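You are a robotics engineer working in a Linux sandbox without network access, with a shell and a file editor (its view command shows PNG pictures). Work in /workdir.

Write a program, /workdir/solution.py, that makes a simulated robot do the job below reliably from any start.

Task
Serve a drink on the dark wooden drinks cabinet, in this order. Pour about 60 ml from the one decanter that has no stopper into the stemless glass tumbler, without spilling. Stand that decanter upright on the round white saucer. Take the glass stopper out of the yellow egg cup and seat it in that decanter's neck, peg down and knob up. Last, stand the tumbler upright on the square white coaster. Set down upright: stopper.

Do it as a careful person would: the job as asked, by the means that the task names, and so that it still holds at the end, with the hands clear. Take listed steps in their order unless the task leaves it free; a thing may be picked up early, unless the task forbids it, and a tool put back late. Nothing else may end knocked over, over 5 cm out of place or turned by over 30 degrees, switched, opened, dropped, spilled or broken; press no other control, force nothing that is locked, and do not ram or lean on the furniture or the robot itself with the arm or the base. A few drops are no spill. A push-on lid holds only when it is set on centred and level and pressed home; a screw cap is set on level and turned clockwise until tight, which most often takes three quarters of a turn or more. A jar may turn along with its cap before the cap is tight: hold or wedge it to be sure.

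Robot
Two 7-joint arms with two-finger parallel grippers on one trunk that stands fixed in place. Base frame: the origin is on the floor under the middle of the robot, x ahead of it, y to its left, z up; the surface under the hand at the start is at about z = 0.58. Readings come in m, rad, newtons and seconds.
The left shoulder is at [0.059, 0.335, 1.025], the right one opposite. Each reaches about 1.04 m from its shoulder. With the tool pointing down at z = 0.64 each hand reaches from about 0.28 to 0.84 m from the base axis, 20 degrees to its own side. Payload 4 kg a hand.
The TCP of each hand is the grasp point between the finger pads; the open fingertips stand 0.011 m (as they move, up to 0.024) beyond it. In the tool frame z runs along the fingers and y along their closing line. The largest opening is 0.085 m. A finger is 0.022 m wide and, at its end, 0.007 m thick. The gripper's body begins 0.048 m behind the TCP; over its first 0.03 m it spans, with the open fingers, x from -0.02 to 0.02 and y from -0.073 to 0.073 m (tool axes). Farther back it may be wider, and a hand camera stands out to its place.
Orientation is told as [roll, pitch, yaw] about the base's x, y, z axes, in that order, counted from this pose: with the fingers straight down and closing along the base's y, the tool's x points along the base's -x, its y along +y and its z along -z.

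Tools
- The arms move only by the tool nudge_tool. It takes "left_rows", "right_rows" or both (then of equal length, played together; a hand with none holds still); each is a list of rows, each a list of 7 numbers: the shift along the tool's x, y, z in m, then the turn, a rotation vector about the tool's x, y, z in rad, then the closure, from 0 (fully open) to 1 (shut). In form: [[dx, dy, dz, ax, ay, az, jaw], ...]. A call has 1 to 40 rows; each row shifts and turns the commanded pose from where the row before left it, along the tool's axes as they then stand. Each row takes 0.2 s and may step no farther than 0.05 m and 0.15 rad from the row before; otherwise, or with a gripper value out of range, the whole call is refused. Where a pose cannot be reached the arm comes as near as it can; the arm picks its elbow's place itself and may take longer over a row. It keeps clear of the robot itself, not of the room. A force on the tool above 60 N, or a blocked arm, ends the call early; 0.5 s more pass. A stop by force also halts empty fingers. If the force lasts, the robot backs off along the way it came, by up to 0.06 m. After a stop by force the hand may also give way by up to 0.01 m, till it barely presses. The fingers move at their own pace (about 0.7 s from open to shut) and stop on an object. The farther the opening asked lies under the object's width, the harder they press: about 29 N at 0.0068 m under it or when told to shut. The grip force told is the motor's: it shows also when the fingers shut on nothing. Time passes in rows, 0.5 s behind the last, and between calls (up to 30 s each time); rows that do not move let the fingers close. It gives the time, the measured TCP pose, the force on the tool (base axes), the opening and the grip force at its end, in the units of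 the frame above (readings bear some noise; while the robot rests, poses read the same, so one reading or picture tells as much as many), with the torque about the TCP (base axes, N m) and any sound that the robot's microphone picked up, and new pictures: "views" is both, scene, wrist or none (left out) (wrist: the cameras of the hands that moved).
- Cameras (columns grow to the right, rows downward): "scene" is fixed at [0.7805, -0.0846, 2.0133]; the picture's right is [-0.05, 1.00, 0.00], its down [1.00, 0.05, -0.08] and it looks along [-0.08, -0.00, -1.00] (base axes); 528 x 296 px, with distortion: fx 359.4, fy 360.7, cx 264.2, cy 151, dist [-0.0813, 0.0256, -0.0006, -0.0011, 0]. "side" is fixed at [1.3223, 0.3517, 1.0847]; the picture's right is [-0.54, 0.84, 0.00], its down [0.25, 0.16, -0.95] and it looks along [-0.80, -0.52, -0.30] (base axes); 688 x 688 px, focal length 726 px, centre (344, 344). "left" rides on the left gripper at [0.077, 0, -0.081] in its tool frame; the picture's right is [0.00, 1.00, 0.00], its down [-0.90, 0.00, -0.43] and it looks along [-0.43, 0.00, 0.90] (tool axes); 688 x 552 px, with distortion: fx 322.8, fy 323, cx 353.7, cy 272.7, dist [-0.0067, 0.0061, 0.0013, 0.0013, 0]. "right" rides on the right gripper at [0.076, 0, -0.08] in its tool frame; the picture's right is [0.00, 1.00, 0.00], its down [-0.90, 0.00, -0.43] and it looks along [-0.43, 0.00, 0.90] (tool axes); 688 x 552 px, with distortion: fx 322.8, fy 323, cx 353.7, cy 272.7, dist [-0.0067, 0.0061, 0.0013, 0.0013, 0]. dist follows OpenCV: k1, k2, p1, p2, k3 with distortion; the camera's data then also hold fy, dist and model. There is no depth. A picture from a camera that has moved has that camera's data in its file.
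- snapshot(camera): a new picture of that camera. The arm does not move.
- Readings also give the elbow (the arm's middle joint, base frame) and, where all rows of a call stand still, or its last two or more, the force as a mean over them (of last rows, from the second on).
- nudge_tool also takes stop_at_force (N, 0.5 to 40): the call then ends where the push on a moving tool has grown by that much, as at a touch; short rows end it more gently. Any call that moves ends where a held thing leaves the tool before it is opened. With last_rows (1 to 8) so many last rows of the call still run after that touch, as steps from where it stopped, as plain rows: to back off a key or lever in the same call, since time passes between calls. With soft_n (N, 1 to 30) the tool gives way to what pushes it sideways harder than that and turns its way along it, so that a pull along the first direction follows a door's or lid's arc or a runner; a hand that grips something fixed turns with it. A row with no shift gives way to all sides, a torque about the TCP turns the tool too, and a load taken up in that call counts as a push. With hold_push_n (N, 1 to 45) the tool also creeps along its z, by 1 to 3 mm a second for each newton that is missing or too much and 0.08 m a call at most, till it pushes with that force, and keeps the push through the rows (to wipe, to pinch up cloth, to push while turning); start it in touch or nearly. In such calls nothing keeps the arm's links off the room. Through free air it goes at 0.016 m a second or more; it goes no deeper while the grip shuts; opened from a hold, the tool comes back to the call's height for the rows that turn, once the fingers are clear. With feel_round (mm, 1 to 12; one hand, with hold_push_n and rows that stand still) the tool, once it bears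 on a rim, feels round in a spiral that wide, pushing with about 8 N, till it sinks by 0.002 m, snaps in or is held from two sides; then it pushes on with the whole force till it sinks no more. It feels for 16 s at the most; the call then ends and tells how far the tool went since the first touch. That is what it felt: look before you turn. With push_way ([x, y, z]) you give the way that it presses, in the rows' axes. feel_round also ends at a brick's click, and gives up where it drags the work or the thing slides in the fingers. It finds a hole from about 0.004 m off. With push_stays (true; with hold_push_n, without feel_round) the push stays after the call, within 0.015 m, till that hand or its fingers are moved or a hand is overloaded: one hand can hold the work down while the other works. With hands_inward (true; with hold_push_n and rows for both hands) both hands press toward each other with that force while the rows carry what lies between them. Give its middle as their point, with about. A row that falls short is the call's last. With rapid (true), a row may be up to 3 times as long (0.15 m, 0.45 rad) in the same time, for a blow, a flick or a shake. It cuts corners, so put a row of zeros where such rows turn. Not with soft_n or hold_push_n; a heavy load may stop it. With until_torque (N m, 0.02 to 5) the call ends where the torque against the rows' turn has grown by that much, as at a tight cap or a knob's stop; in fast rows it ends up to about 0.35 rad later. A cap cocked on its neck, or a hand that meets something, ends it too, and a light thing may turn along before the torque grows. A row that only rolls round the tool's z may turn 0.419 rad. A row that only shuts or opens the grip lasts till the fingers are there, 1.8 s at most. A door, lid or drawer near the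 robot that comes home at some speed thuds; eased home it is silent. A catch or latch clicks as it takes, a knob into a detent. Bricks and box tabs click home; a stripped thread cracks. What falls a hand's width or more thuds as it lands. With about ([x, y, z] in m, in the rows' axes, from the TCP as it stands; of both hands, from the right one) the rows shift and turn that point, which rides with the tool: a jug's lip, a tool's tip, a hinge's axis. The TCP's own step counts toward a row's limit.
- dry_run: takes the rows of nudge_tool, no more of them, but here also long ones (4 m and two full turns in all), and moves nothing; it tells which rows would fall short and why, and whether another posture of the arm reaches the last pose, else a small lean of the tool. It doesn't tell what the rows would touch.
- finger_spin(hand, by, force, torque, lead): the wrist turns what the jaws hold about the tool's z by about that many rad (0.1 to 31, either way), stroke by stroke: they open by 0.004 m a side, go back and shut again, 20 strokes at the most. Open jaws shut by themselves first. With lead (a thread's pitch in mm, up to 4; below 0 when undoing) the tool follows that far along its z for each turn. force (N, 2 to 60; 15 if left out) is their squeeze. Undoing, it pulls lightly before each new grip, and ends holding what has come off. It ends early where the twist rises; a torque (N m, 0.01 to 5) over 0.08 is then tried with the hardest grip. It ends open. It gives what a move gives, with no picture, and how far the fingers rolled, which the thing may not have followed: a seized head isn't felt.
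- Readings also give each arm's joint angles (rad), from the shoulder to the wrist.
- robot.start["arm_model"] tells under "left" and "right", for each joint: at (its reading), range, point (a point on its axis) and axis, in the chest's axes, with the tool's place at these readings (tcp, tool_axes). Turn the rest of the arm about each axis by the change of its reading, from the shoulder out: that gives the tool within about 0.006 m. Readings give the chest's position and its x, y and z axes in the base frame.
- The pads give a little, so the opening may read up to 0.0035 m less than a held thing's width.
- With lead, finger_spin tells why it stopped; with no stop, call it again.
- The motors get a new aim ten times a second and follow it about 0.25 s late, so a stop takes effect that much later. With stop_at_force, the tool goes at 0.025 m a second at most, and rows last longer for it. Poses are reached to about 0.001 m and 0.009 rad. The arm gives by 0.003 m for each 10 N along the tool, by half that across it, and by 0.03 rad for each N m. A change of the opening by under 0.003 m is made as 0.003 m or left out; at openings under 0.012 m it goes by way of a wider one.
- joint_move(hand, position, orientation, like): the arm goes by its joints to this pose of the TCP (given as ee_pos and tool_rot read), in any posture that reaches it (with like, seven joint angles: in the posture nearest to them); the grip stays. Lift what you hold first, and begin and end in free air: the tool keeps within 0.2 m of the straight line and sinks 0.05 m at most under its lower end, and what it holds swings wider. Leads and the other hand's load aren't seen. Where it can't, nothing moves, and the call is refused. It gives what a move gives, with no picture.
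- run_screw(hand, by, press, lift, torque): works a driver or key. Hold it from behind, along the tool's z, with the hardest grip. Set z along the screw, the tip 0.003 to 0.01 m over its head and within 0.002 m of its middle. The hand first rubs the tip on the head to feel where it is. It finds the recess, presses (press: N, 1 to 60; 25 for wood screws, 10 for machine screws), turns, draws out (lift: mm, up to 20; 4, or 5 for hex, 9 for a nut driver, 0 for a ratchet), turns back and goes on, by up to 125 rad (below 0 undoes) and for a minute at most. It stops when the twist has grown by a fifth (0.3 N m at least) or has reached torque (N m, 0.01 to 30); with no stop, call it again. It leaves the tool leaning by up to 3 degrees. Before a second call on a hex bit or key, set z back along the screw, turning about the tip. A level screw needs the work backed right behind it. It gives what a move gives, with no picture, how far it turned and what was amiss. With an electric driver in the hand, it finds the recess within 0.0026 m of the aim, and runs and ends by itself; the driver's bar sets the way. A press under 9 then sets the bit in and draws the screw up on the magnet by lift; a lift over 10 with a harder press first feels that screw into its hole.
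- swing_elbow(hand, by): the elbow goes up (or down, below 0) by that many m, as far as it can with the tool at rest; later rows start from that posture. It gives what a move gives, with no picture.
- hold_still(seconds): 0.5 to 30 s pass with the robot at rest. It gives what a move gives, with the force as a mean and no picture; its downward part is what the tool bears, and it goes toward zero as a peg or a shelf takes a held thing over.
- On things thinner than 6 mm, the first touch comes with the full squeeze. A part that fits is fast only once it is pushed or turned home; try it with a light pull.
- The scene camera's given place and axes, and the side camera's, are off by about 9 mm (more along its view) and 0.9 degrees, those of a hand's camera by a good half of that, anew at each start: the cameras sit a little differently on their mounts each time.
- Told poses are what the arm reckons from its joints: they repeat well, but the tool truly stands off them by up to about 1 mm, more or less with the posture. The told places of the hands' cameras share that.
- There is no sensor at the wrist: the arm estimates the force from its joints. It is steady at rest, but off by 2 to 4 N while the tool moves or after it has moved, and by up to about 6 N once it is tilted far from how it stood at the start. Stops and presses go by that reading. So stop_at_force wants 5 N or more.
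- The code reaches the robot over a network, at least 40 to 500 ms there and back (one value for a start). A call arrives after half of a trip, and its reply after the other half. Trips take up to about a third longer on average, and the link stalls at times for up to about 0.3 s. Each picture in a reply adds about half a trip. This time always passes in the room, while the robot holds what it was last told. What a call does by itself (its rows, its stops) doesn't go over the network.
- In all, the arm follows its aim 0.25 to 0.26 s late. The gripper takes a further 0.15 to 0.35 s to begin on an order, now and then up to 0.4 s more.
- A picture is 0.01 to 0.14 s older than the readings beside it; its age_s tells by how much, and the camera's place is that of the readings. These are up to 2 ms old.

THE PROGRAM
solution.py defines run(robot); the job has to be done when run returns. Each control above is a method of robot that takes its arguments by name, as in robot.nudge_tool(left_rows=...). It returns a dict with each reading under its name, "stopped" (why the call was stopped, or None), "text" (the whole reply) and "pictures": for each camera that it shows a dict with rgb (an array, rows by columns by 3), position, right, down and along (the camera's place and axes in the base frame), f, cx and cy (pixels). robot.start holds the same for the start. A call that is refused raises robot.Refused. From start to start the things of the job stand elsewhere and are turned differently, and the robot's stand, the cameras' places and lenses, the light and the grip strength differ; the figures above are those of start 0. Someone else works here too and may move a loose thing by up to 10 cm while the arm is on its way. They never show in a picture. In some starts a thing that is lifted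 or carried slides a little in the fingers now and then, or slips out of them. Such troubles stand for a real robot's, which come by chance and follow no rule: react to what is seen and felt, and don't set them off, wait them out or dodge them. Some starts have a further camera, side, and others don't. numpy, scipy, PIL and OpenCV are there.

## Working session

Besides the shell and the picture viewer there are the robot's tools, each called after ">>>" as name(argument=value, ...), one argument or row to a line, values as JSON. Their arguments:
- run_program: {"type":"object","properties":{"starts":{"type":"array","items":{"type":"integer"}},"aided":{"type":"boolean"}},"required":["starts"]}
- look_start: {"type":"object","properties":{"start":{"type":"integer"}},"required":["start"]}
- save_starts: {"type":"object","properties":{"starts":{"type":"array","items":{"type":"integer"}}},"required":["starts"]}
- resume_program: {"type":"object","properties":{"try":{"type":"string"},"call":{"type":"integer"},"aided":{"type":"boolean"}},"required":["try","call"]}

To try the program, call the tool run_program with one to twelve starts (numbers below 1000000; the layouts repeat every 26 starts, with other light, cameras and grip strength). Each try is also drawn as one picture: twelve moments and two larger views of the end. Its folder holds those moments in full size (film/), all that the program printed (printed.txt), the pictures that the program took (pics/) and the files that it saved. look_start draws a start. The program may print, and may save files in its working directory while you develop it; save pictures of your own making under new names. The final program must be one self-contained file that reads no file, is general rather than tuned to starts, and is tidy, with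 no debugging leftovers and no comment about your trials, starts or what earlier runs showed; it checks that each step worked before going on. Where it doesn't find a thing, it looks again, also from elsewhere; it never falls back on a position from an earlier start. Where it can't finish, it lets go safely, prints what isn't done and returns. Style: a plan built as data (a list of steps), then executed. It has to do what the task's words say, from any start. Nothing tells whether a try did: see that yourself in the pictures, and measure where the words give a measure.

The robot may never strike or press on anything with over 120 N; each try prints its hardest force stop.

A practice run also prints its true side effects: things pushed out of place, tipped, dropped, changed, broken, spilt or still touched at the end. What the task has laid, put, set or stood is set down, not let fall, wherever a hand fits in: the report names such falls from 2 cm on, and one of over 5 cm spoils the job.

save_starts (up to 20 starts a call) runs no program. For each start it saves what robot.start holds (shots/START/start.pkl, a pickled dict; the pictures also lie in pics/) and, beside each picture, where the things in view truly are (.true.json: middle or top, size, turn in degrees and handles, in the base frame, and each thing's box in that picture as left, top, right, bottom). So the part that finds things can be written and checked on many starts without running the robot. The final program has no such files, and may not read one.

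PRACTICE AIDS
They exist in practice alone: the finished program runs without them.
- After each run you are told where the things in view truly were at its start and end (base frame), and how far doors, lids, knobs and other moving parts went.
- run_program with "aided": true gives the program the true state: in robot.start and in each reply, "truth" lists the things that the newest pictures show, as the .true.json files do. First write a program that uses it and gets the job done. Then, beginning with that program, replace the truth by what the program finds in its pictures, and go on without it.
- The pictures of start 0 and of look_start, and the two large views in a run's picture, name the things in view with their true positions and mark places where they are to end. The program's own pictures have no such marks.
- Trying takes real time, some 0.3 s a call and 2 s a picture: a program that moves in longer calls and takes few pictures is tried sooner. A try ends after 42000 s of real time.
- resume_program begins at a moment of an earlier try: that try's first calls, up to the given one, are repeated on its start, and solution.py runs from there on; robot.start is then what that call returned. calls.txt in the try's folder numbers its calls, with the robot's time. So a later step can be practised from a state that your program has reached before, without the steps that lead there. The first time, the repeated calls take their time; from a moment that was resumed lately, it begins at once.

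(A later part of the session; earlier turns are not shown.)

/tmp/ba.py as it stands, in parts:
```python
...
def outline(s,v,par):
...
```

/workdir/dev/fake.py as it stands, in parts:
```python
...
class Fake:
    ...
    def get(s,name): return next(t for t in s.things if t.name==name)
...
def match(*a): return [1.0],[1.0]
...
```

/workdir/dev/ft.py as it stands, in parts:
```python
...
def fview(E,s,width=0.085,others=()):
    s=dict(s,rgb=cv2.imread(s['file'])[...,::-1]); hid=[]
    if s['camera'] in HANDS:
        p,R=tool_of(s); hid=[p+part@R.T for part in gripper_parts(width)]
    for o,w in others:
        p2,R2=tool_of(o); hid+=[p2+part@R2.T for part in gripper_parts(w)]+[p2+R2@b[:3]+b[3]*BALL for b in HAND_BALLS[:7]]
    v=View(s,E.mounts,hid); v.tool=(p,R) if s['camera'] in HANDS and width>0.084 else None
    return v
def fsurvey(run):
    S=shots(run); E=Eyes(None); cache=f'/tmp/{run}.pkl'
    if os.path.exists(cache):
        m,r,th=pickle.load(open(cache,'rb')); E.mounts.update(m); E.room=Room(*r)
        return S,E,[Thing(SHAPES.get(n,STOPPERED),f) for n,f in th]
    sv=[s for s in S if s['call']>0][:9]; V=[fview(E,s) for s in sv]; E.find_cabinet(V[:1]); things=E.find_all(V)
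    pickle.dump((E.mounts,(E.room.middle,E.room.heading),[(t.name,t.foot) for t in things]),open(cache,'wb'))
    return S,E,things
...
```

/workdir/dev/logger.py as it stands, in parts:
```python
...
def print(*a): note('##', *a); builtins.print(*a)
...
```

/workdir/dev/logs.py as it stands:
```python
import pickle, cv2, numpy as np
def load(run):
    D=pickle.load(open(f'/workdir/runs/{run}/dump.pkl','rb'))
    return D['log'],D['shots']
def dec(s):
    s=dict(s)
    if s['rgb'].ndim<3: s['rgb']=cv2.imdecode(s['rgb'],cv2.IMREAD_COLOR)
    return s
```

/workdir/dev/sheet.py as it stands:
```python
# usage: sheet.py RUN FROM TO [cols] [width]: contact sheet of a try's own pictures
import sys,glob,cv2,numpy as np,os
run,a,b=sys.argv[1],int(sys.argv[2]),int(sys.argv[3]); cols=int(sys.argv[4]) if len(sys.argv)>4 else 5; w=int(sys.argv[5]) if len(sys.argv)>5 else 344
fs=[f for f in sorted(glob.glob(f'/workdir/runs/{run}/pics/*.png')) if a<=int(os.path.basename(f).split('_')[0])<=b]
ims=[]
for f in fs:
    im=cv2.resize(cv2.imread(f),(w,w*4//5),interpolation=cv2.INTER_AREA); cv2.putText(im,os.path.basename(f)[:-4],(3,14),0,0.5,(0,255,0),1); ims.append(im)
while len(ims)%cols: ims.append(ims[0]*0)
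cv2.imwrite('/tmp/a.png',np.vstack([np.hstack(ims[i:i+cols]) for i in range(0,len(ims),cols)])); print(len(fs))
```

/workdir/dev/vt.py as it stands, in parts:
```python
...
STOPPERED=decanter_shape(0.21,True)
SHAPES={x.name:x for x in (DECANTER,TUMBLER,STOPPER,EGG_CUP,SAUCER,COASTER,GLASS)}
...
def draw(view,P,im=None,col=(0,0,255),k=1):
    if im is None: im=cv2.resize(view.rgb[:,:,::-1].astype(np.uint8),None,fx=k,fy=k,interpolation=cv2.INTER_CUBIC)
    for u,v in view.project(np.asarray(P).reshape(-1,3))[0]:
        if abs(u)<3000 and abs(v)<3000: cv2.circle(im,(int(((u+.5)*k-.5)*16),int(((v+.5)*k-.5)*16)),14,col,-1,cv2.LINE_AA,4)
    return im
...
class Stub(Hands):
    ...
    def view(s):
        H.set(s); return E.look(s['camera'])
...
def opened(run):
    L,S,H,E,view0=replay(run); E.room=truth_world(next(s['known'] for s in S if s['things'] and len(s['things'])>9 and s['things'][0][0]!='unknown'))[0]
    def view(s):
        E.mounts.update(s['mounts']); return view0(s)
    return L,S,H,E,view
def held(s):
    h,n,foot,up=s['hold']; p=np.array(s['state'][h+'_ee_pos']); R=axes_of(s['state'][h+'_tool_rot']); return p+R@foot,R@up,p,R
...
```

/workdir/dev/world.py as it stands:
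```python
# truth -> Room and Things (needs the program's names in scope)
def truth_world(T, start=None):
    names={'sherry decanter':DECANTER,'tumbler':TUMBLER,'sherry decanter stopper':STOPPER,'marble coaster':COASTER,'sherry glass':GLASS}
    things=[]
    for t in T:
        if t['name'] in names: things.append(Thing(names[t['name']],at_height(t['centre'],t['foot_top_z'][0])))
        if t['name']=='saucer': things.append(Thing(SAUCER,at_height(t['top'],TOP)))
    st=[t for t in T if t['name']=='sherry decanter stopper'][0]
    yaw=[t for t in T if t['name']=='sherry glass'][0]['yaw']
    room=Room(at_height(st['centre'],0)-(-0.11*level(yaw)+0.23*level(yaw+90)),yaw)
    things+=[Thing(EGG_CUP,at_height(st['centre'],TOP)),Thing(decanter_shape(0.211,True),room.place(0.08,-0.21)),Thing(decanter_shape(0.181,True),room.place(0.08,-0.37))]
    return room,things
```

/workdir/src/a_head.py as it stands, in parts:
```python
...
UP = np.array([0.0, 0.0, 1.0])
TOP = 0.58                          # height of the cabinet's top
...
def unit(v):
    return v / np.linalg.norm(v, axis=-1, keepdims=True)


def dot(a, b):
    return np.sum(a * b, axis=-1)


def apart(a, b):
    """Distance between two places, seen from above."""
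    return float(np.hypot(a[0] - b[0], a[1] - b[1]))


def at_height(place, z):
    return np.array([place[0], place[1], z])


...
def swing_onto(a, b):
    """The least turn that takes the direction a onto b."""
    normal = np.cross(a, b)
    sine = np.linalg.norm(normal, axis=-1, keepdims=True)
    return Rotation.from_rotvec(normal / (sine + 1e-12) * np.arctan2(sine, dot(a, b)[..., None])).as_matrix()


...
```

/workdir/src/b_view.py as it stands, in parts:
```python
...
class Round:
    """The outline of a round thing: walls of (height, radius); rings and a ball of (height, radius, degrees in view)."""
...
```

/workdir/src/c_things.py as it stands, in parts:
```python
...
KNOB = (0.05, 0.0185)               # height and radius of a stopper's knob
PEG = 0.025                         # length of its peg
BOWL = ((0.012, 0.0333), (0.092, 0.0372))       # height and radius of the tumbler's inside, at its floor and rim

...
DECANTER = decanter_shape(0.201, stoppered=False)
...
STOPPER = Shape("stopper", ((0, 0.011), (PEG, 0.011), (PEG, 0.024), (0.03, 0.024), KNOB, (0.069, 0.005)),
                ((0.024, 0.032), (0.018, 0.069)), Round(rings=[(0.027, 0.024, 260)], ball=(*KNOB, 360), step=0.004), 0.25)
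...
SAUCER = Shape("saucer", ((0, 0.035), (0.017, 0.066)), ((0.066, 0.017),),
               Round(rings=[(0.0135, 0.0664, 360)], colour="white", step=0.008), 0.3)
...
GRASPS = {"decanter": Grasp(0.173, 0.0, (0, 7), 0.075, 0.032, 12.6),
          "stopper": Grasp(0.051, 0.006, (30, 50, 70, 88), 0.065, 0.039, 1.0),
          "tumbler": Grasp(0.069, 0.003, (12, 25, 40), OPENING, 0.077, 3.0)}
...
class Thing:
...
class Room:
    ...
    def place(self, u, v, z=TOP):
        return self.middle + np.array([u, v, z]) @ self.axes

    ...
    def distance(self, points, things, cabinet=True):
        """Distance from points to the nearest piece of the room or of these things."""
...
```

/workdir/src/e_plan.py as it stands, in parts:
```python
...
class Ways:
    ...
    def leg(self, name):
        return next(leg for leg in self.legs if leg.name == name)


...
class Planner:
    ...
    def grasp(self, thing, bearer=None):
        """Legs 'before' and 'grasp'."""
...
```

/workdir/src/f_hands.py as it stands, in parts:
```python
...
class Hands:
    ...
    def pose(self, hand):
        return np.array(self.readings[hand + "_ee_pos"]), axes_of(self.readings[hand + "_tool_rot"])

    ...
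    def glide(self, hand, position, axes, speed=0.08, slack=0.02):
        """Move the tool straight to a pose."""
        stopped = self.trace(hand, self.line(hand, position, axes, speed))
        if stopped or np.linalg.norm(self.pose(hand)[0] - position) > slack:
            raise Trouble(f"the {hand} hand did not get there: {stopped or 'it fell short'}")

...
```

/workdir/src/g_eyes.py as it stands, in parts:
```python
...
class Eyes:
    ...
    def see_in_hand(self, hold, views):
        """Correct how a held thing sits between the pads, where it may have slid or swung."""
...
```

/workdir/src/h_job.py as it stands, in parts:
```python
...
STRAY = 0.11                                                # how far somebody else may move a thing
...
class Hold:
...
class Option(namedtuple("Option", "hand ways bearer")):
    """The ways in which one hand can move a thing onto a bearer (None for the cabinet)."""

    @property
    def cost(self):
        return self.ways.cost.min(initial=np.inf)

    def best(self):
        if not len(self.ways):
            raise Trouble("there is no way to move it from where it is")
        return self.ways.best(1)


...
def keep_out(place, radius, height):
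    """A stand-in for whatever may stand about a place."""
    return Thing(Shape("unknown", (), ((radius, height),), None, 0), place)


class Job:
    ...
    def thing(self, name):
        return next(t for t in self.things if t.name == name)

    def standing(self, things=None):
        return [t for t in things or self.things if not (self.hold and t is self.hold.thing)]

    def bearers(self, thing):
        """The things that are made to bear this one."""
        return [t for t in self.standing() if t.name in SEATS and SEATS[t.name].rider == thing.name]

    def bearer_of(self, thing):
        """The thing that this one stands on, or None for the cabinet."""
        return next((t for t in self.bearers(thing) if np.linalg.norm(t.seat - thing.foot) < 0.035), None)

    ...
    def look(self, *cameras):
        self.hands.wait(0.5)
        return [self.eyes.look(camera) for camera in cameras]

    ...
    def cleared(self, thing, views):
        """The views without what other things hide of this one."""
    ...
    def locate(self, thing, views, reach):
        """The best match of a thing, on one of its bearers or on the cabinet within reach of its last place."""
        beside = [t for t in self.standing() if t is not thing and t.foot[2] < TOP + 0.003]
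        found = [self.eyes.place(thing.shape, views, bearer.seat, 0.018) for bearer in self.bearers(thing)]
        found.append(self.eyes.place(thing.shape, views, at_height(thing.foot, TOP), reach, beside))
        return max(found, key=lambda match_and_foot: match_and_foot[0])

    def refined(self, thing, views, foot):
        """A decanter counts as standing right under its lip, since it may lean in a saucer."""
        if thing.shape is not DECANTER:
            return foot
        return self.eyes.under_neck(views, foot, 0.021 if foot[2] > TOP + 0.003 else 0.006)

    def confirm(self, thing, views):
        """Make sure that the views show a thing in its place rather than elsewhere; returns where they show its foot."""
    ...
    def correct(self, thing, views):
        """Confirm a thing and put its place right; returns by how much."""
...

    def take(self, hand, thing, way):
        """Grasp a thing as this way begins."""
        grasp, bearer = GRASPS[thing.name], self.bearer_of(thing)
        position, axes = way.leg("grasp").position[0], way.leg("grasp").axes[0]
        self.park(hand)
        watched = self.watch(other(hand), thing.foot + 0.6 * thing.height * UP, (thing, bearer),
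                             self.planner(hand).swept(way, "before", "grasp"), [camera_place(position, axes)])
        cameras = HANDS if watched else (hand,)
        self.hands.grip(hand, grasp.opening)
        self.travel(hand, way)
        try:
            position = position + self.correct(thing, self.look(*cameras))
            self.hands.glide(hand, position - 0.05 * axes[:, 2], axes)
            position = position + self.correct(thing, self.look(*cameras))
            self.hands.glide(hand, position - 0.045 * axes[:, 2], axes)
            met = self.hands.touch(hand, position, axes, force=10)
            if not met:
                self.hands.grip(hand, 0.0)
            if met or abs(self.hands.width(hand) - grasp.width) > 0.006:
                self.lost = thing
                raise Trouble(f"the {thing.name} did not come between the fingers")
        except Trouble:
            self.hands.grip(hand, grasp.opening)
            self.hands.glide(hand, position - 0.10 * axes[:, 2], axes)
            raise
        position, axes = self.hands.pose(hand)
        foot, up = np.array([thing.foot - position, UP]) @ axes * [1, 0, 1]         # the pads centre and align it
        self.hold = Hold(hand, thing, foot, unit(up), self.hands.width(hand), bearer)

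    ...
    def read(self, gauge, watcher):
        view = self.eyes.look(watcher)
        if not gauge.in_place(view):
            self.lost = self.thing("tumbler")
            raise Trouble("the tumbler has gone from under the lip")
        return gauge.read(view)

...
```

View /tmp/a.png

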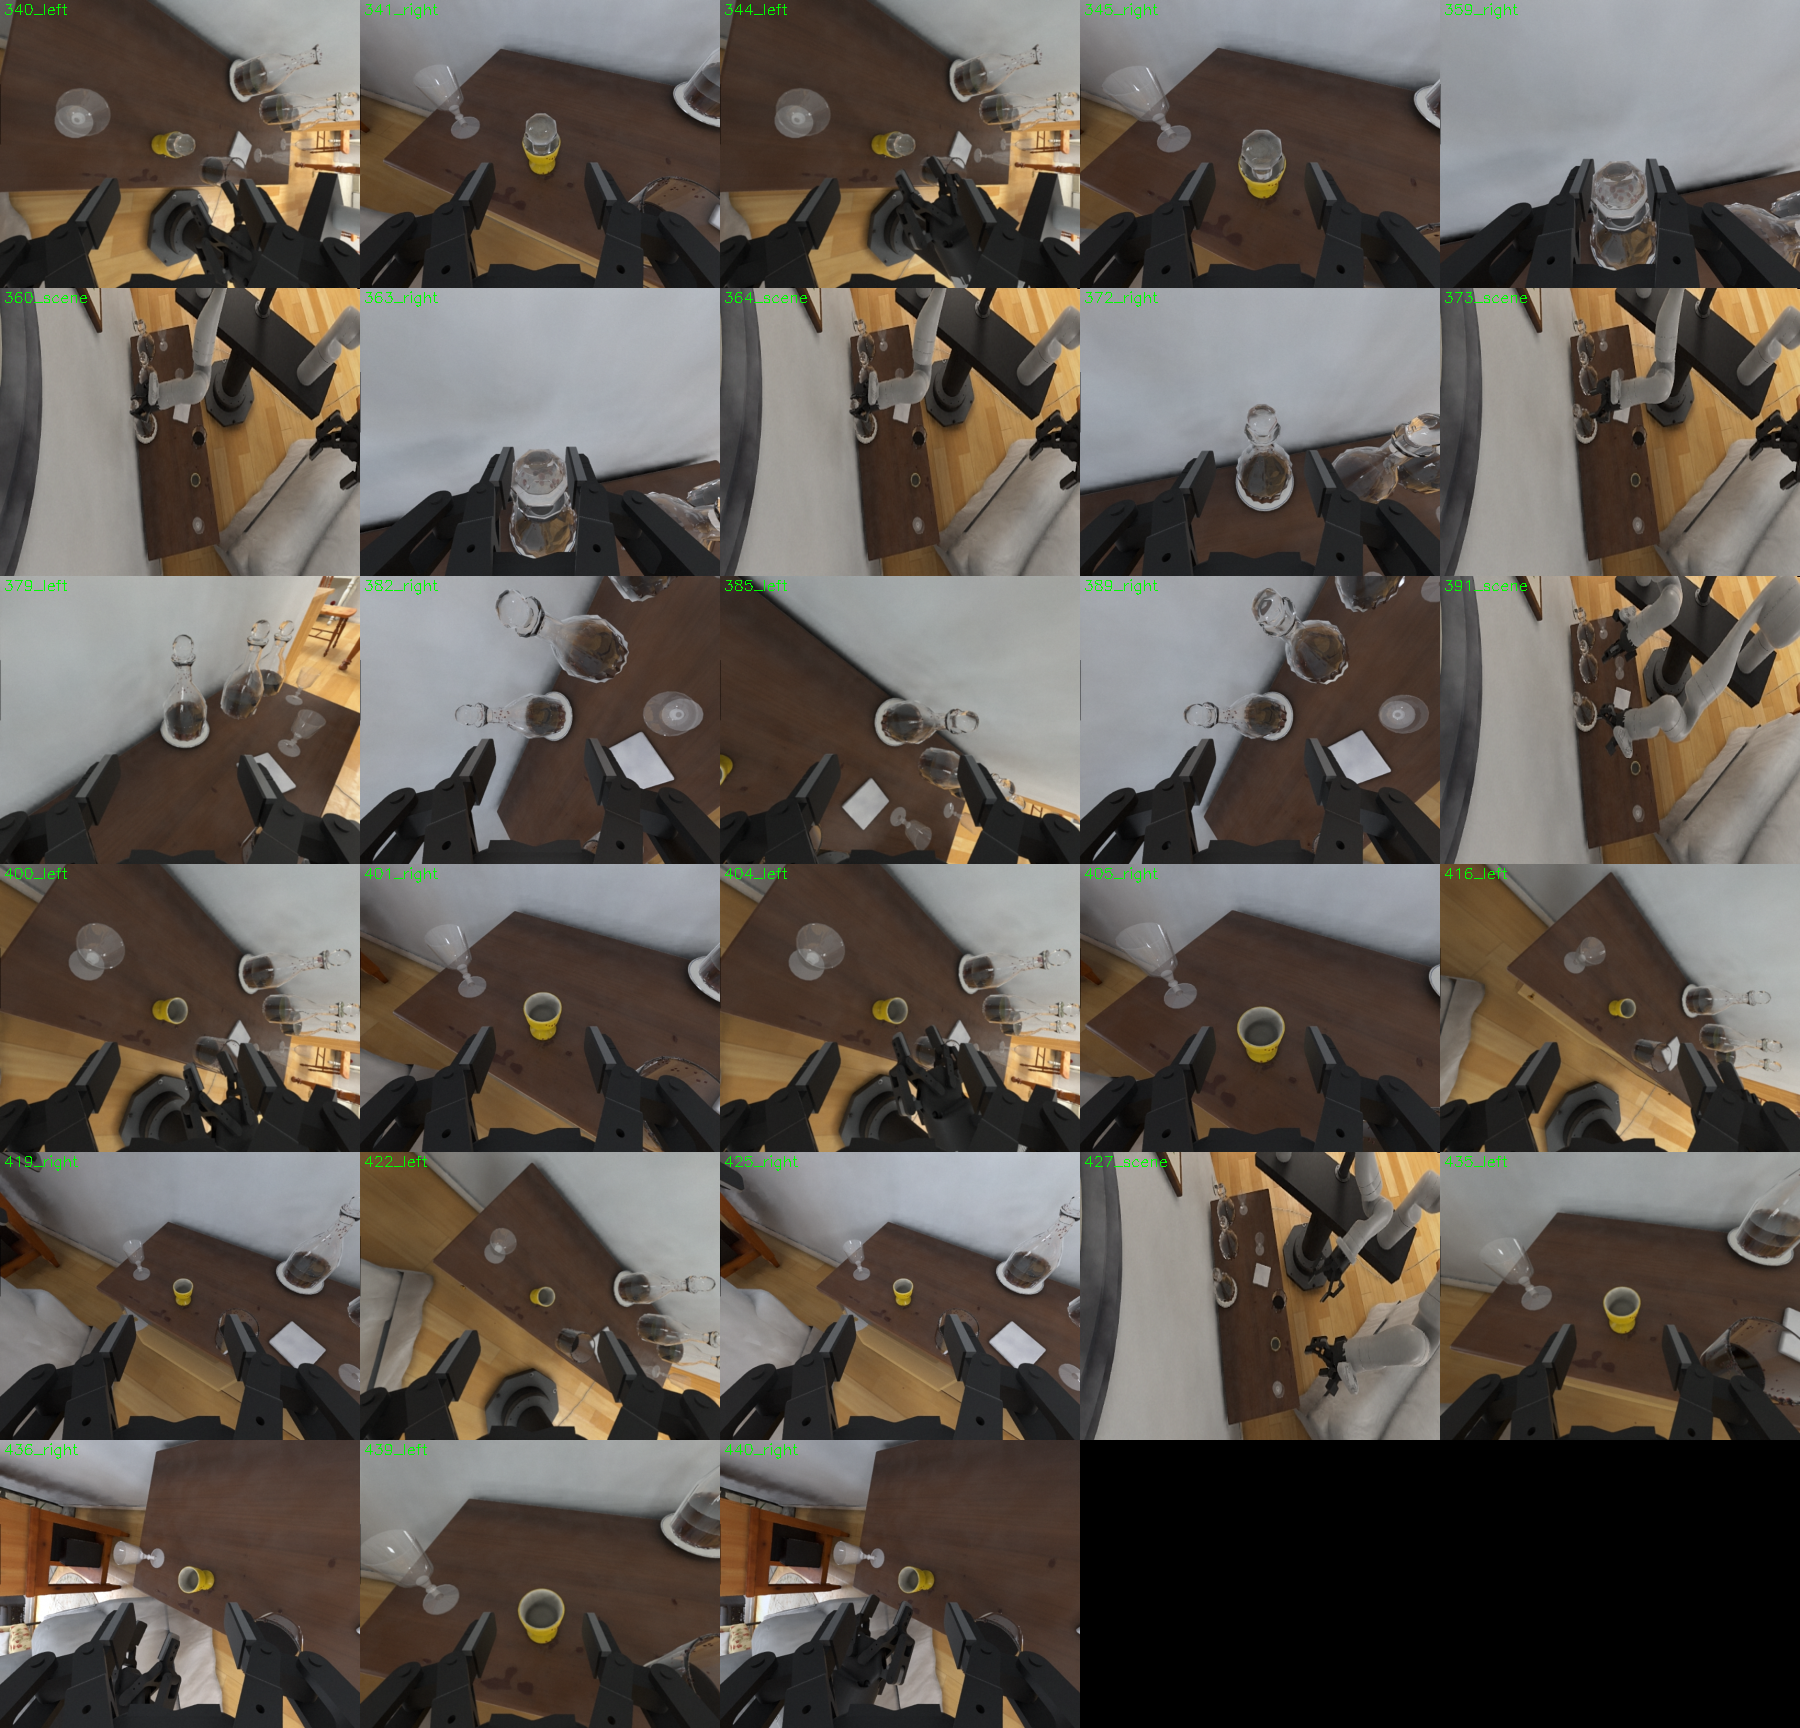

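```bash
cd /workdir && ls runs/023_start78/pics | grep png | sed 's/.png//; s/_left/L/; s/_right/R/; s/_scene/S/' | tr '\n' ' '; echo; sed -n 215,333p runs/023_start78/calls.txt | awk '{printf "%s:%s:%s ", $1,$2,substr($4,1,5)}'; python3 dev/sheet.py 023_start78 250 400 6 300
```

```text
000L 000R 000S 000_side 002S 008L 012L 016L 020L 027R 032R 039R 042R 055L 056R 059L 060R 068L 079L 083L 086L 088L 091L 093L 095L 097L 099L 101L 104L 106L 108L 110L 112L 114L 117L 119L 121L 123L 125L 127L 129L 132L 134L 136L 138L 140L 142L 144L 147L 149L 151L 153L 155L 157L 159L 161L 165L 166L 167L 174L 181L 182R 185L 186R 193L 194R 199L 202R 215L 216R 219L 220R 232L 234R 237L 238R 245L 246R 255L 256R 259L 260R 278L 281R 284L 287R 289S 297L 298R 301L 302R 320L 323R 326L 329R 331S 339L 340R 343L 344R 357L 358R 361L 362R 369L 370R 
215:427.6:joint 216:432.2:joint 217:433.1:nudge 218:436.6:joint 219:440.1:joint 220:441.3:hold_ 221:441.5:snaps 222:441.8:snaps 223:443.8:nudge 224:444.9:hold_ 225:445.1:snaps 226:445.4:snaps 227:446.8:nudge 228:450.1:nudge 229:451.9:nudge 230:454.2:joint 231:456.5:nudge 232:457.6:nudge 233:459.6:nudge 234:460.7:nudge 235:462.8:nudge 236:465.5:nudge 237:468.3:nudge 238:471.2:nudge 239:474.1:nudge 240:479.3:joint 241:480.4:hold_ 242:480.6:snaps 243:483.2:joint 244:484.3:hold_ 245:484.5:snaps 246:487.0:joint 247:488.2:hold_ 248:488.4:snaps 249:490.3:joint 250:491.5:hold_ 251:491.6:snaps 252:492.9:hold_ 253:493.1:snaps 254:498.5:joint 255:501.6:joint 256:504.1:joint 257:504.9:nudge 258:507.7:joint 259:510.4:joint 260:511.5:hold_ 261:511.7:snaps 262:511.9:snaps 263:514.0:nudge 264:515.1:hold_ 265:515.3:snaps 266:515.5:snaps 267:516.9:nudge 268:520.2:nudge 269:522.2:nudge 270:524.2:joint 271:526.1:joint 272:527.8:nudge 273:529.2:nudge 274:530.3:nudge 275:532.9:nudge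 276:534.8:nudge 277:537.7:nudge 278:540.6:nudge 279:543.5:nudge 280:550.0:joint 281:551.2:hold_ 282:551.4:snaps 283:556.8:joint 284:558.0:hold_ 285:558.1:snaps 286:561.0:joint 287:562.2:hold_ 288:562.4:snaps 289:566.4:joint 290:567.6:hold_ 291:567.7:snaps 292:569.0:hold_ 293:569.2:snaps 294:574.5:joint 295:577.5:joint 296:583.5:joint 297:584.4:nudge 298:588.1:joint 299:591.8:joint 300:593.0:hold_ 301:593.2:snaps 302:593.4:snaps 303:595.6:nudge 304:596.8:hold_ 305:596.9:snaps 306:597.2:snaps 307:598.7:nudge 308:602.0:nudge 309:603.8:nudge 310:608.9:joint 311:611.5:joint 312:613.2:nudge 313:614.5:nudge 314:615.6:nudge 315:618.4:nudge 316:619.5:nudge 317:620.7:hold_ 318:620.8:snaps 319:621.1:snaps 320:622.8:nudge 321:624.0:hold_ 322:624.1:snaps 323:624.4:snaps 324:626.4:nudge 325:631.2:nudge 326:632.5:nudge 327:635.5:nudge 328:636.7:hold_ 329:636.9:snaps 330:637.2:snaps 331:641.1:joint 332:644.7:joint 333:648.9:joint 28
```

View /tmp/a.png

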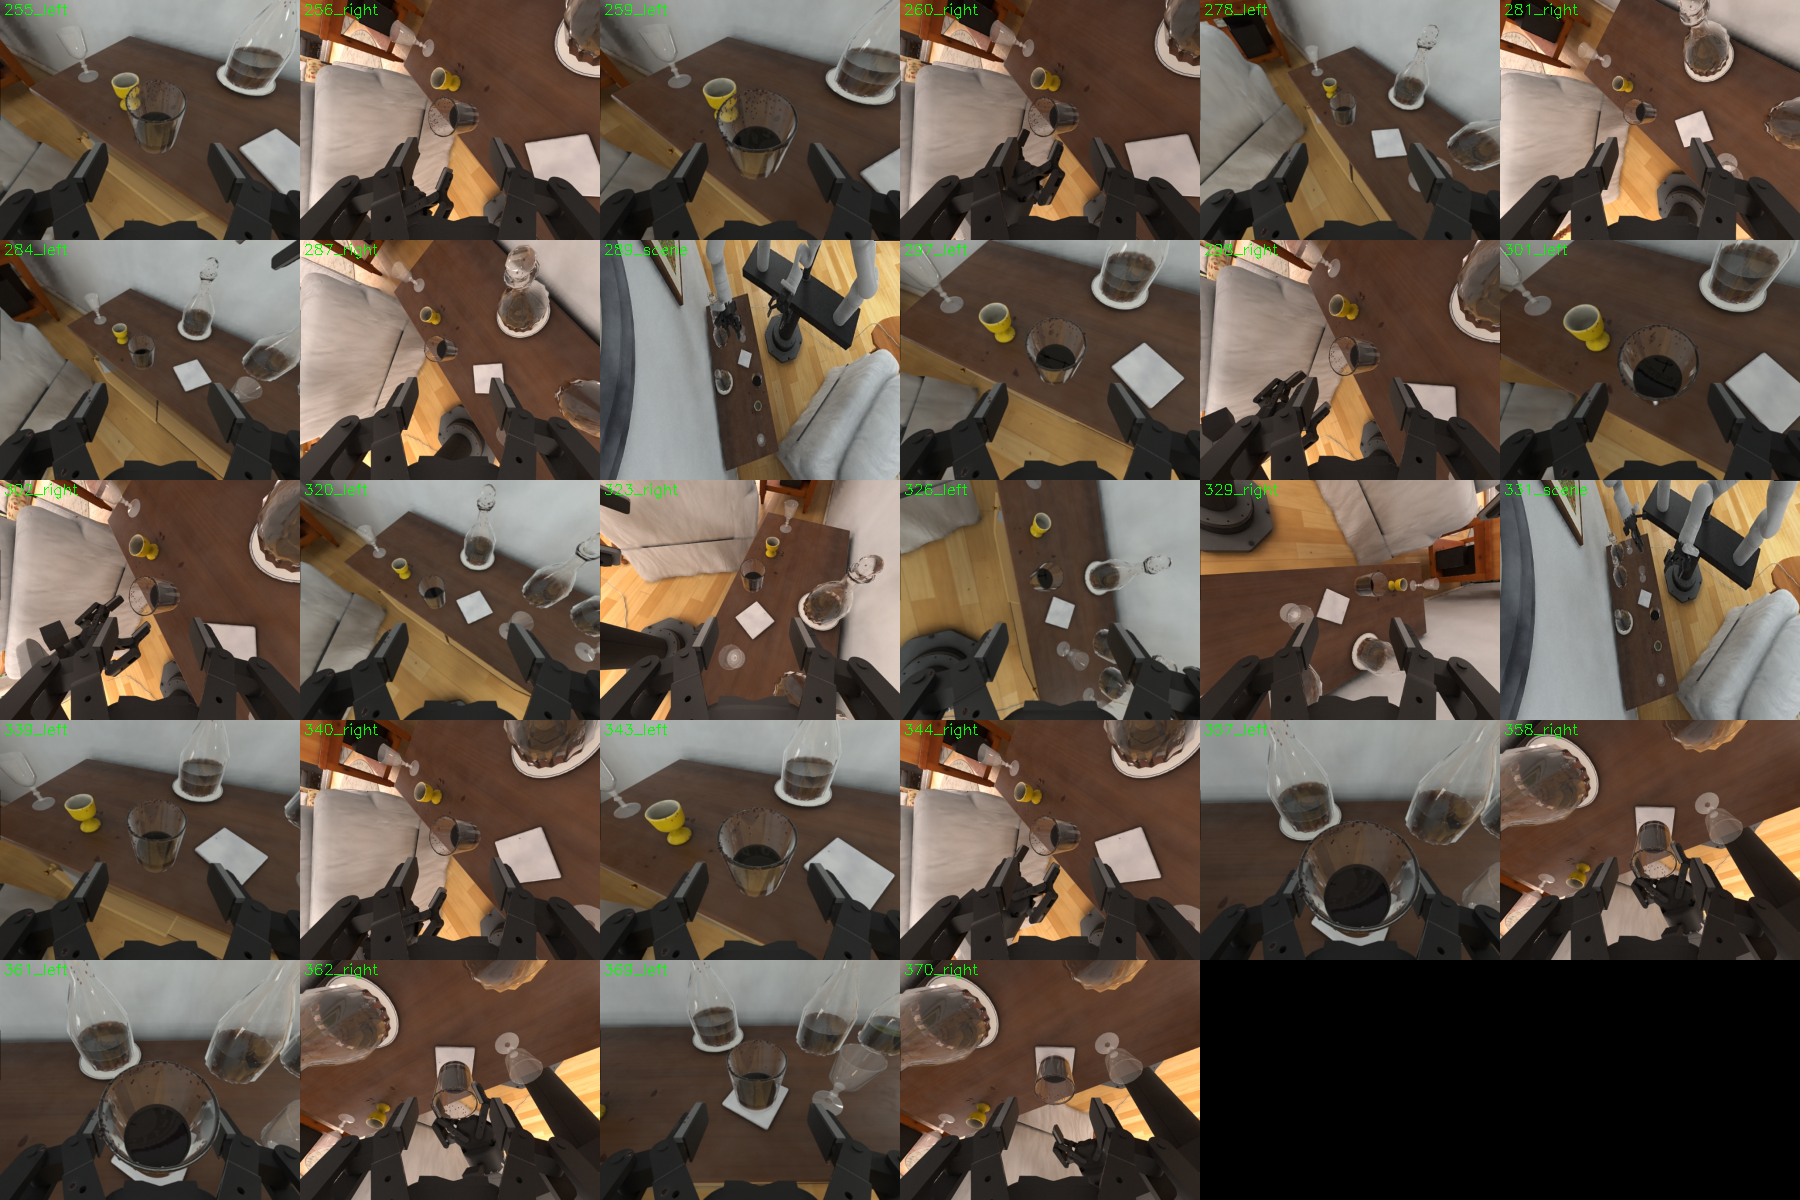

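```bash
cd /workdir && cat > /tmp/leans2.py <<'E'
exec(open('/workdir/dev/vt.py').read())
exec(open('/workdir/src/h_job.py').read())
import os
W0=((0.008, 0.052), *DECANTER.profile[1:]); W1=((0.011, 0.0515), (0.087, 0.0515), (0.1, 0.0475), (0.12, 0.0375), (0.151, 0.016), (0.187, 0.016),(0.2, 0.0215))
LIP=(0.2,0.021,360)
C={'old':DECANTER.outline,'new':Round([W1],[(0.006,0.047,150),LIP]),'w1 r4':Round([W1],[(0.004,0.0475,150),LIP]),'w0 r4':Round([W0],[(0.004,0.0475,150),LIP]),
 'w1 none':Round([W1],[LIP]),'w0 none':Round([W0],[LIP]),'w1 r2':Round([W1],[(0.002,0.048,150),LIP]),
 'low none':Round([((0.008,0.0515),(0.085,0.0515)),((0.151,0.016),(0.187,0.016),(0.2,0.0215))],[LIP],step=0.004)}
res={k:[] for k in C}
for run in sorted(os.listdir('/workdir/runs')):
    if not (run[:3] in('018','022')) or not os.path.exists(f'/workdir/runs/{run}/dump.pkl'): continue
    try: L,S,H,E,view=opened(run)
    except Exception as e: continue
    for i,s in enumerate(S):
        if s['hold'] and s['hold'][1]=='decanter' and s['tag'].startswith('put') and not S[min(i+1,len(S)-1)]['hold']:
            f,up,p,R=held(s); th=dict(s['things'])
            if apart(f,th['saucer'])>0.03: continue
            nxt=next((x for x in S[i+1:] if 'put' not in x['tag']),None)
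            if not nxt: continue
            t2=dict(nxt['things']); Lv=t2['decanter']-t2['saucer']; fw=unit(R[:,2]*[1,1,0])
            V=[view(x) for x in S[i-1:i+1]]; feet={}
            for k,o in C.items():
                h,n,foot,u=s['hold']; hold=Hold(h,Thing(DECANTER._replace(outline=o),f),foot,u,0.03,None)
                fit=E.see_in_hand(hold,V); feet[k]=(p+R@hold.foot,fit)
            used=feet['old' if run<'019' else 'new'][0]
            for k in C: res[k].append((1000*(Lv@fw+(feet[k][0]-used)@fw/0.38),feet[k][1],1000*(feet[k][0]-used)[2]))
for k,v in res.items():
    v=np.array(v); print('%-9s mean %.1f sd %.1f fit %.2f'%(k,v[:,0].mean(),v[:,0].std(),v[:,1].mean()),np.round(v[:,0]).astype(int))
E
OMP_NUM_THREADS=2 timeout 570 python3 /tmp/leans2.py
```

```text
old       mean 1.7 sd 7.8 fit 0.29 [  0   5  11   1  13   6  -2  12   6   1   3 -15   4 -12 -10  14  -8  -4
  -4   7   6   1]
new       mean -2.6 sd 7.9 fit 0.32 [ -4   6   7  -6  14  -6   2  -7   5  -3  -8 -12  -7 -14  -8  13 -11  -3
 -13  -6   6  -3]
w1 r4     mean -0.1 sd 7.8 fit 0.31 [ -3   2   9  -5  14  -6   2  10   8   9   0 -12  -7 -14  -8  13   1  -2
 -11   2  -2  -2]
w0 r4     mean 0.3 sd 7.4 fit 0.32 [ -1   4   8   1  14  -2  -1  -4   0   9   8 -11  -3 -12  -7  13 -11  -1
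  -9   6   6   1]
w1 none   mean -0.9 sd 9.3 fit 0.29 [ -5   6  10  -6  14  -7   3  11   9  -3   6 -15 -10 -14 -10  13 -12  -5
 -14   6   6  -3]
w0 none   mean -1.3 sd 8.6 fit 0.30 [ -3   5  11   1  14  -7  -1  -5  -2  -3   8 -15 -11 -10  -9  17 -10  -2
 -14   3   6   0]
w1 r2     mean 1.4 sd 7.4 fit 0.28 [ -3   2   9  -3  14  -6   1  11   9   0   4 -11  -5 -14   5  13   3   4
  -9   4   5  -3]
low none  mean -3.5 sd 8.6 fit 0.34 [ -6   5  12  -7  -5  -6   1  10  -9  -3   6 -15 -10 -15  -8  13 -12   7
 -15 -11  -4  -5]
```

```bash
cd /workdir && python3 - <<'E'
def sub(path, old, new):
    s=open(path).read(); assert s.count(old)==1,(path,old[:50],s.count(old)); open(path,'w').write(s.replace(old,new))
sub('src/h_job.py','''        """The best match of a thing, on one of its bearers or on the cabinet within reach of its last place."""
        beside = [t for t in self.standing() if t is not thing and t.foot[2] < TOP + 0.003]
        found = [self.eyes.place(thing.shape, views, bearer.seat, 0.018) for bearer in self.bearers(thing)]
        found.append(self.eyes.place(thing.shape, views, at_height(thing.foot, TOP), reach, beside))
        return max(found, key=lambda match_and_foot: match_and_foot[0])
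''','''        """The best match of a thing within reach of its last place, on one of its bearers or on the cabinet."""
        beside = [t for t in self.standing() if t is not thing and t.foot[2] < TOP + 0.003]
        found = [self.eyes.place(thing.shape, views, bearer.seat, 0.018)
                 for bearer in self.bearers(thing) if apart(bearer.foot, thing.foot) < reach]
        found.append(self.eyes.place(thing.shape, views, at_height(thing.foot, TOP), reach, beside))
        return max(found, key=lambda match_and_foot: match_and_foot[0])
''')
sub('src/h_job.py','''    def take(self, hand, thing, way):
        """Grasp a thing as this way begins."""
''','''    def stance(self, thing):
        """Foot and axis of a thing as it stands. In the saucer a decanter leans about a point over the middle."""
        bearer, top = self.bearer_of(thing), thing.foot + thing.height * UP
        up = unit(top - bearer.seat - SAUCER_PIVOT * UP) if bearer and bearer.shape is SAUCER else UP
        return top - thing.height * up, up

    def aim(self, thing, axes, cameras):
        """Look at a thing; returns the pose, near these axes, at which closing the fingers does not shift it."""
        self.correct(thing, self.look(*cameras))
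        (foot, up), grasp, closing = self.stance(thing), GRASPS[thing.name], axes[:, 1]
        axes = swing_onto(closing, unit(closing - dot(closing, up) * up)) @ axes
        return foot + grasp.height * up - grasp.short * axes[:, 2], axes

    def take(self, hand, thing, way):
        """Grasp a thing as this way begins."""
''')
sub('src/h_job.py','''            position = position + self.correct(thing, self.look(*cameras))
            self.hands.glide(hand, position - 0.05 * axes[:, 2], axes)
            position = position + self.correct(thing, self.look(*cameras))
            self.hands.glide(hand, position - 0.045 * axes[:, 2], axes)
''','''            for back in (0.05, 0.045):
                position, axes = self.aim(thing, way.leg("grasp").axes[0], cameras)
                self.hands.glide(hand, position - back * axes[:, 2], axes)
''')
sub('src/h_job.py','''        position, axes = self.hands.pose(hand)
        foot, up = np.array([thing.foot - position, UP]) @ axes * [1, 0, 1]         # the pads centre and align it
''','''        (position, axes), (foot, up) = self.hands.pose(hand), self.stance(thing)
        foot, up = np.array([foot - position, up]) @ axes * [1, 0, 1]               # the pads centre and align it
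''')
sub('src/c_things.py','''BOWL = (''','''SAUCER_PIVOT = 0.055                # height over its foot about which the decanter rocks in the saucer's hollow
BOWL = (''')
E
grep -n "def seek" -A28 src/h_job.py | head -5; sed -n '/def take/,/def let_go/p' src/h_job.py
```

```text
256:    def seek(self, lost):
257-        """Look from several sides for a lost thing, and for what stood under and on it."""
258-        pile = sorted((t for t in self.standing() if apart(t.foot, lost.foot) < 0.035), key=lambda t: t.foot[2])
259-        free = [hand for hand in HANDS if not (self.hold and self.hold.hand == hand)]
260-        for hand in free:
    def take(self, hand, thing, way):
        """Grasp a thing as this way begins."""
        grasp, bearer = GRASPS[thing.name], self.bearer_of(thing)
        position, axes = way.leg("grasp").position[0], way.leg("grasp").axes[0]
        self.park(hand)
        watched = self.watch(other(hand), thing.foot + 0.6 * thing.height * UP, (thing, bearer),
                             self.planner(hand).swept(way, "before", "grasp"), [camera_place(position, axes)])
        cameras = HANDS if watched else (hand,)
        self.hands.grip(hand, grasp.opening)
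        self.travel(hand, way)
        try:
            for back in (0.05, 0.045):
                position, axes = self.aim(thing, way.leg("grasp").axes[0], cameras)
                self.hands.glide(hand, position - back * axes[:, 2], axes)
            met = self.hands.touch(hand, position, axes, force=10)
            if not met:
                self.hands.grip(hand, 0.0)
            if met or abs(self.hands.width(hand) - grasp.width) > 0.006:
                self.lost = thing
                raise Trouble(f"the {thing.name} did not come between the fingers")
        except Trouble:
            self.hands.grip(hand, grasp.opening)
            self.hands.glide(hand, position - 0.10 * axes[:, 2], axes)
            raise
        (position, axes), (foot, up) = self.hands.pose(hand), self.stance(thing)
        foot, up = np.array([foot - position, up]) @ axes * [1, 0, 1]               # the pads centre and align it
        self.hold = Hold(hand, thing, foot, unit(up), self.hands.width(hand), bearer)

    def let_go(self):
```

```bash
cd /workdir && for r in 80 85; do ls runs/023_start$r/pics | grep png | sed 's/.png//; s/_left/L/; s/_right/R/; s/_scene/S/' | tr '\n' ' ' | cut -c300-; echo; done; cat > /tmp/t76.py <<'E'
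exec(open('/workdir/dev/ft.py').read())
S,E,things=fsurvey('023_start76'); by={s['call']:s for s in S}
cup=np.array([0.714,0.064,0.617]); neck=np.array([0.704,-0.291,0.764])
O={'full':STOPPER,'ball':STOPPER._replace(outline=Round(ball=(*KNOB,360),step=0.004)),'top':STOPPER._replace(outline=Round(ball=(*KNOB,200),step=0.004))}
for calls,what in (((340,341),'in cup'),((344,345),'in cup'),([s['call'] for s in S if 0<s['call']<45],'in cup'),((372,373),'in neck'),((379,382,385,389,391),'in neck'),((400,401),'in neck'),((404,405),'in neck'),((416,419,422,425,427),'in neck'),((435,436),'in neck'),((439,440),'in neck')):
    V=[fview(E,by[c]) for c in calls]
    print(calls,what,{k:(round(E.place(s,V,cup,0.018)[0],2),round(E.place(s,V,neck,0.018)[0],2)) for k,s in O.items()})
E
OMP_NUM_THREADS=2 timeout 550 python3 /tmp/t76.py
```

```text
168R 169R 170R 176R 182L 183R 186L 187R 194L 195R 199R 203L 212L 213R 217L 218R 232L 233S 236L 237S 243L 244S 249L 253R 257L 260R 262S 270L 271R 274L 275R 289L 290S 293L 294S 300L 301S 

186R 188R 190R 193R 194R 195R 210L 211R 214L 215R 222L 223R 235L 237R 240L 241R 250L 259L 260R 263L 264R 271L 272R 276L 279R 288L 289R 292L 293R 308L 309R 312L 313R 319L 320R 326L 329R 332L 335R 337S 345L 346R 349L 350R 363L 364R 367L 368R 375L 376R 

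(340, 341) in cup {'full': (0.49, 0.12), 'ball': (0.46, 0.03), 'top': (0.67, 0.0)}
(344, 345) in cup {'full': (0.49, 0.12), 'ball': (0.46, 0.02), 'top': (0.65, 0.0)}
[2, 10, 14, 17, 21, 32, 36, 40, 44] in cup {'full': (0.56, 0.03), 'ball': (0.47, 0.04), 'top': (0.66, 0.05)}
(372, 373) in neck {'full': (0.55, 0.38), 'ball': (0.58, 0.37), 'top': (0.63, 0.49)}
(379, 382, 385, 389, 391) in neck {'full': (0.55, 0.39), 'ball': (0.57, 0.33), 'top': (0.62, 0.46)}
(400, 401) in neck {'full': (0.32, 0.22), 'ball': (0.31, 0.26), 'top': (0.29, 0.3)}
(404, 405) in neck {'full': (0.31, 0.23), 'ball': (0.29, 0.27), 'top': (0.3, 0.3)}
(416, 419, 422, 425, 427) in neck {'full': (0.39, 0.38), 'ball': (0.25, 0.31), 'top': (0.25, 0.43)}
(435, 436) in neck {'full': (0.31, 0.0), 'ball': (0.28, 0.0), 'top': (0.28, 0.0)}
(439, 440) in neck {'full': (0.31, 0.0), 'ball': (0.27, 0.0), 'top': (0.27, 0.0)}
```

```bash
cd /workdir && python3 - <<'E'
def sub(path, old, new):
    s=open(path).read(); assert s.count(old)==1,(path,old[:50],s.count(old)); open(path,'w').write(s.replace(old,new))
s=open('src/h_job.py').read()
a=s.index('        beside = [t for t in self.standing() if t is not thing and t.foot[2]'); b=s.index('    def refined(')
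s=s[:a]+'''        bearers = self.bearers(thing)
        found = [self.eyes.place(thing.shape, views, bearer.seat, 0.75 * bearer.shape.bulk[0][0])
                 for bearer in bearers if apart(bearer.foot, thing.foot) < reach]
        if thing.shape is not STOPPER:
            beside = [t for t in self.standing() if t not in (thing, *bearers) and t.foot[2] < TOP + 0.003]
            found.append(self.eyes.place(thing.shape, views, at_height(thing.foot, TOP), reach, beside))
        return max(found, key=lambda match_and_foot: match_and_foot[0], default=(0.0, thing.foot))

'''+s[b:]
open('src/h_job.py','w').write(s)
E
cat > /tmp/reconf.py <<'E'
# replay all recorded confirms with the present code
exec(open('/workdir/dev/vt.py').read())
exec(open('/workdir/src/h_job.py').read())
import os,re
for run in sys.argv[1:]:
    L,S,H,E,view=opened(run); bad=[]; n=0
    for line in open(f'/workdir/runs/{run}/notes.txt'):
        m=re.match(r'(\d+) confirm (\w+) (\w+) fit',line)
        if not m: continue
        call,name,cams=int(m[1]),m[2],m[3]; ss=[s for s in S if s['call']<=call][-len(cams):]; s=ss[-1]
        V=[view(x) for x in ss]
        J=Job.__new__(Job); J.hands=H; J.eyes=E; J.room=E.room; J.setbacks=0; J.hold=None
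        J.things=[Thing(SHAPES.get(k,STOPPERED),f) for k,f in s['things']]
        if s['hold']: h,k,foot,up=s['hold']; J.hold=Hold(h,J.thing(k),foot,up,0.033,None)
        n+=1
        try: J.confirm(J.thing(name),V)
        except Trouble as t: bad.append((call,name,cams))
    print(run,n,bad,flush=True)
E
export OMP_NUM_THREADS=1; (timeout 280 python3 /tmp/reconf.py 022_start57 022_start58 022_start60 022_start67 018_start62 018_start63 018_start64 > /tmp/r1 2>&1 & timeout 280 python3 /tmp/reconf.py 022_start71 022_start72 022_start73 022_start75 018_start65 018_start66 018_start69 > /tmp/r2 2>&1; wait); cat /tmp/r1 /tmp/r2; timeout 250 python3 dev/fake.py 1 7 18 24
```

```text
022_start57 20 []
022_start58 26 []
022_start60 26 [(235, 'decanter', 'lr')]
022_start67 25 []
018_start62 20 []
018_start63 20 []
018_start64 26 []
022_start71 23 []
022_start72 26 []
022_start73 20 []
022_start75 20 []
018_start65 26 []
018_start66 26 []
018_start69 20 []
1 136 11 views 9 R:dec 4.9 >sau L:sto 0.5 >dec L:tum 1.4 >coa
7 184 36 views 9 R:tum 13.5 >cab L:dec 8.6 >cab R:dec 0.5 >sau L:sto 1.0 >dec L:tum 1.0 >coa
18 135 10 views 9 NOWATCH L:dec 4.2 >sau L:sto 0.8 >dec R:tum 0.5 >coa
24 139 10 views 9 R:dec 6.0 >sau L:sto 0.6 >dec L:tum 0.3 >coa
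```

```bash
cd /workdir && grep "^23[0-9] " runs/022_start60/notes.txt | cut -c1-160; cat > /tmp/t60.py <<'E'
exec(open('/workdir/dev/vt.py').read())
exec(open('/workdir/src/h_job.py').read())
L,S,H,E,view=opened('022_start60')
ss=[s for s in S if s['call']<=235][-2:]; s=ss[-1]; V=[view(x) for x in ss]
J=Job.__new__(Job); J.hands=H; J.eyes=E; J.room=E.room; J.setbacks=0
J.things=[Thing(SHAPES.get(n,STOPPERED),f) for n,f in s['things']]
h,n,foot,up=s['hold']; J.hold=Hold(h,J.thing(n),foot,up,0.033,None)
t=J.thing('decanter'); V=J.cleared(t,V)
print(match(t.shape.outline,t.foot[None],UP,V), E.place(t.shape,V,t.foot,0.012), J.locate(t,V,STRAY), t.foot, J.thing('saucer').foot)
r=J.locate(t,V,STRAY)[1]; ims=[]
for v in V:
    im=draw(v,t.shape.outline(t.foot[None],UP[None],v.eye)[0]); ims.append(draw(v,t.shape.outline(r[None],UP[None],v.eye)[0],im,(0,255,0)))
cv2.imwrite('/tmp/b.png',np.hstack(ims))
E
python3 /tmp/t60.py
```

```text
235 see_in_hand stopper 0.33 tilt 1.4 true 0 err (-0.6 1.4 -1.3) w 0.0396
235 confirm decanter lr fit 0.27 shift (-0.8 -2.2) err (-5.4 1.9) tilt 3
239 see_in_hand stopper 0.32 tilt 0.3 true 1 err (-0.5 1.8 -0.6) w 0.0396
239 confirm decanter lr fit 0.27 shift (-1.1 -1.3) err (-5.7 2.8) tilt 3
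(array([0.22886663]), array([1.])) (0.2704345994307699, array([ 0.80665247, -0.24785835,  0.588     ])) (0.3069067099881602, array([ 0.81228614, -0.27919583,  0.58      ])) [ 0.80743007 -0.25385835  0.588     ] [ 0.81418924 -0.26073099  0.58      ]
```

```bash
cd /workdir && python3 - <<'E'
import re
def sub(path, old, new):
    s=open(path).read(); assert s.count(old)==1,(path,old[:50],s.count(old)); open(path,'w').write(s.replace(old,new))
sub('src/h_job.py','''            beside = [t for t in self.standing() if t not in (thing, *bearers) and t.foot[2] < TOP + 0.003]
''','''            beside = [keep_out(t.foot, t.radius - thing.radius, 0) if t in bearers else t       # it may rest on their rims
                      for t in self.standing() if t is not thing and t.foot[2] < TOP + 0.003]
''')
sub('src/c_things.py','''    @property
    def seat(self):''','''    @property
    def radius(self):
        return self.shape.bulk[0][0]

    @property
    def seat(self):''')
for p in ('src/h_job.py','src/g_eyes.py'):
    s=open(p).read(); s=re.sub(r'\b(thing|bearer|lost|t)\.shape\.bulk\[0\]\[0\]',r'\1.radius',s); open(p,'w').write(s)
sub('src/h_job.py','''        radius = thing.radius
        spots = self.room.spots(0.03, radius + 0.025)
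        gap = self.room.distance(spots + 0.004 * UP, [t for t in self.standing() if t is not thing], cabinet=False) - radius
''','''        spots, others = self.room.spots(0.03, thing.radius + 0.025), [t for t in self.standing() if t is not thing]
        gap = self.room.distance(spots + 0.004 * UP, others, cabinet=False) - thing.radius
''')
E
grep -n "bulk\[0\]" src/*.py; export OMP_NUM_THREADS=1; (timeout 280 python3 /tmp/reconf.py 022_start57 022_start58 022_start60 022_start67  > /tmp/r1 2>&1 & timeout 280 python3 /tmp/reconf.py 022_start71 022_start72 018_start68 > /tmp/r2 2>&1; wait); cat /tmp/r1 /tmp/r2; MOVE=3 timeout 250 python3 dev/fake.py 1 7 18 24; dev/build.sh dev
```

```text
src/c_things.py:72:        return self.shape.bulk[0][0]
src/g_eyes.py:71:            gaps = [np.hypot(*(feet - t.foot)[:, :2].T) - 0.75 * (t.radius + shape.bulk[0][0]) for t in others]
022_start57 20 []
022_start58 26 []
022_start60 26 []
022_start67 25 []
022_start71 23 []
022_start72 26 []
018_start68 26 []
1 197 19 views 9 R:dec 4.9 MOVED tumbler [the tumbler is not to be seen in its place] >cab [there was no way to pour from where the things s] R:dec 2.6 >sau L:sto 0.5 >dec L:tum 1.4 >coa
7 184 36 views 9 R:tum 13.5 >cab L:dec 8.6 >cab R:dec 0.5 >sau L:sto 1.0 >dec L:tum 1.0 >coa
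18 150 11 views 9 NOWATCH L:dec 4.2 MOVED tumbler [the tumbler is not to be seen in its place] >sau L:sto 0.8 >dec R:tum 0.4 >coa
24 139 10 views 9 R:dec 6.0 >sau L:sto 0.6 >dec L:tum 0.3 >coa
1953 solution.py
```

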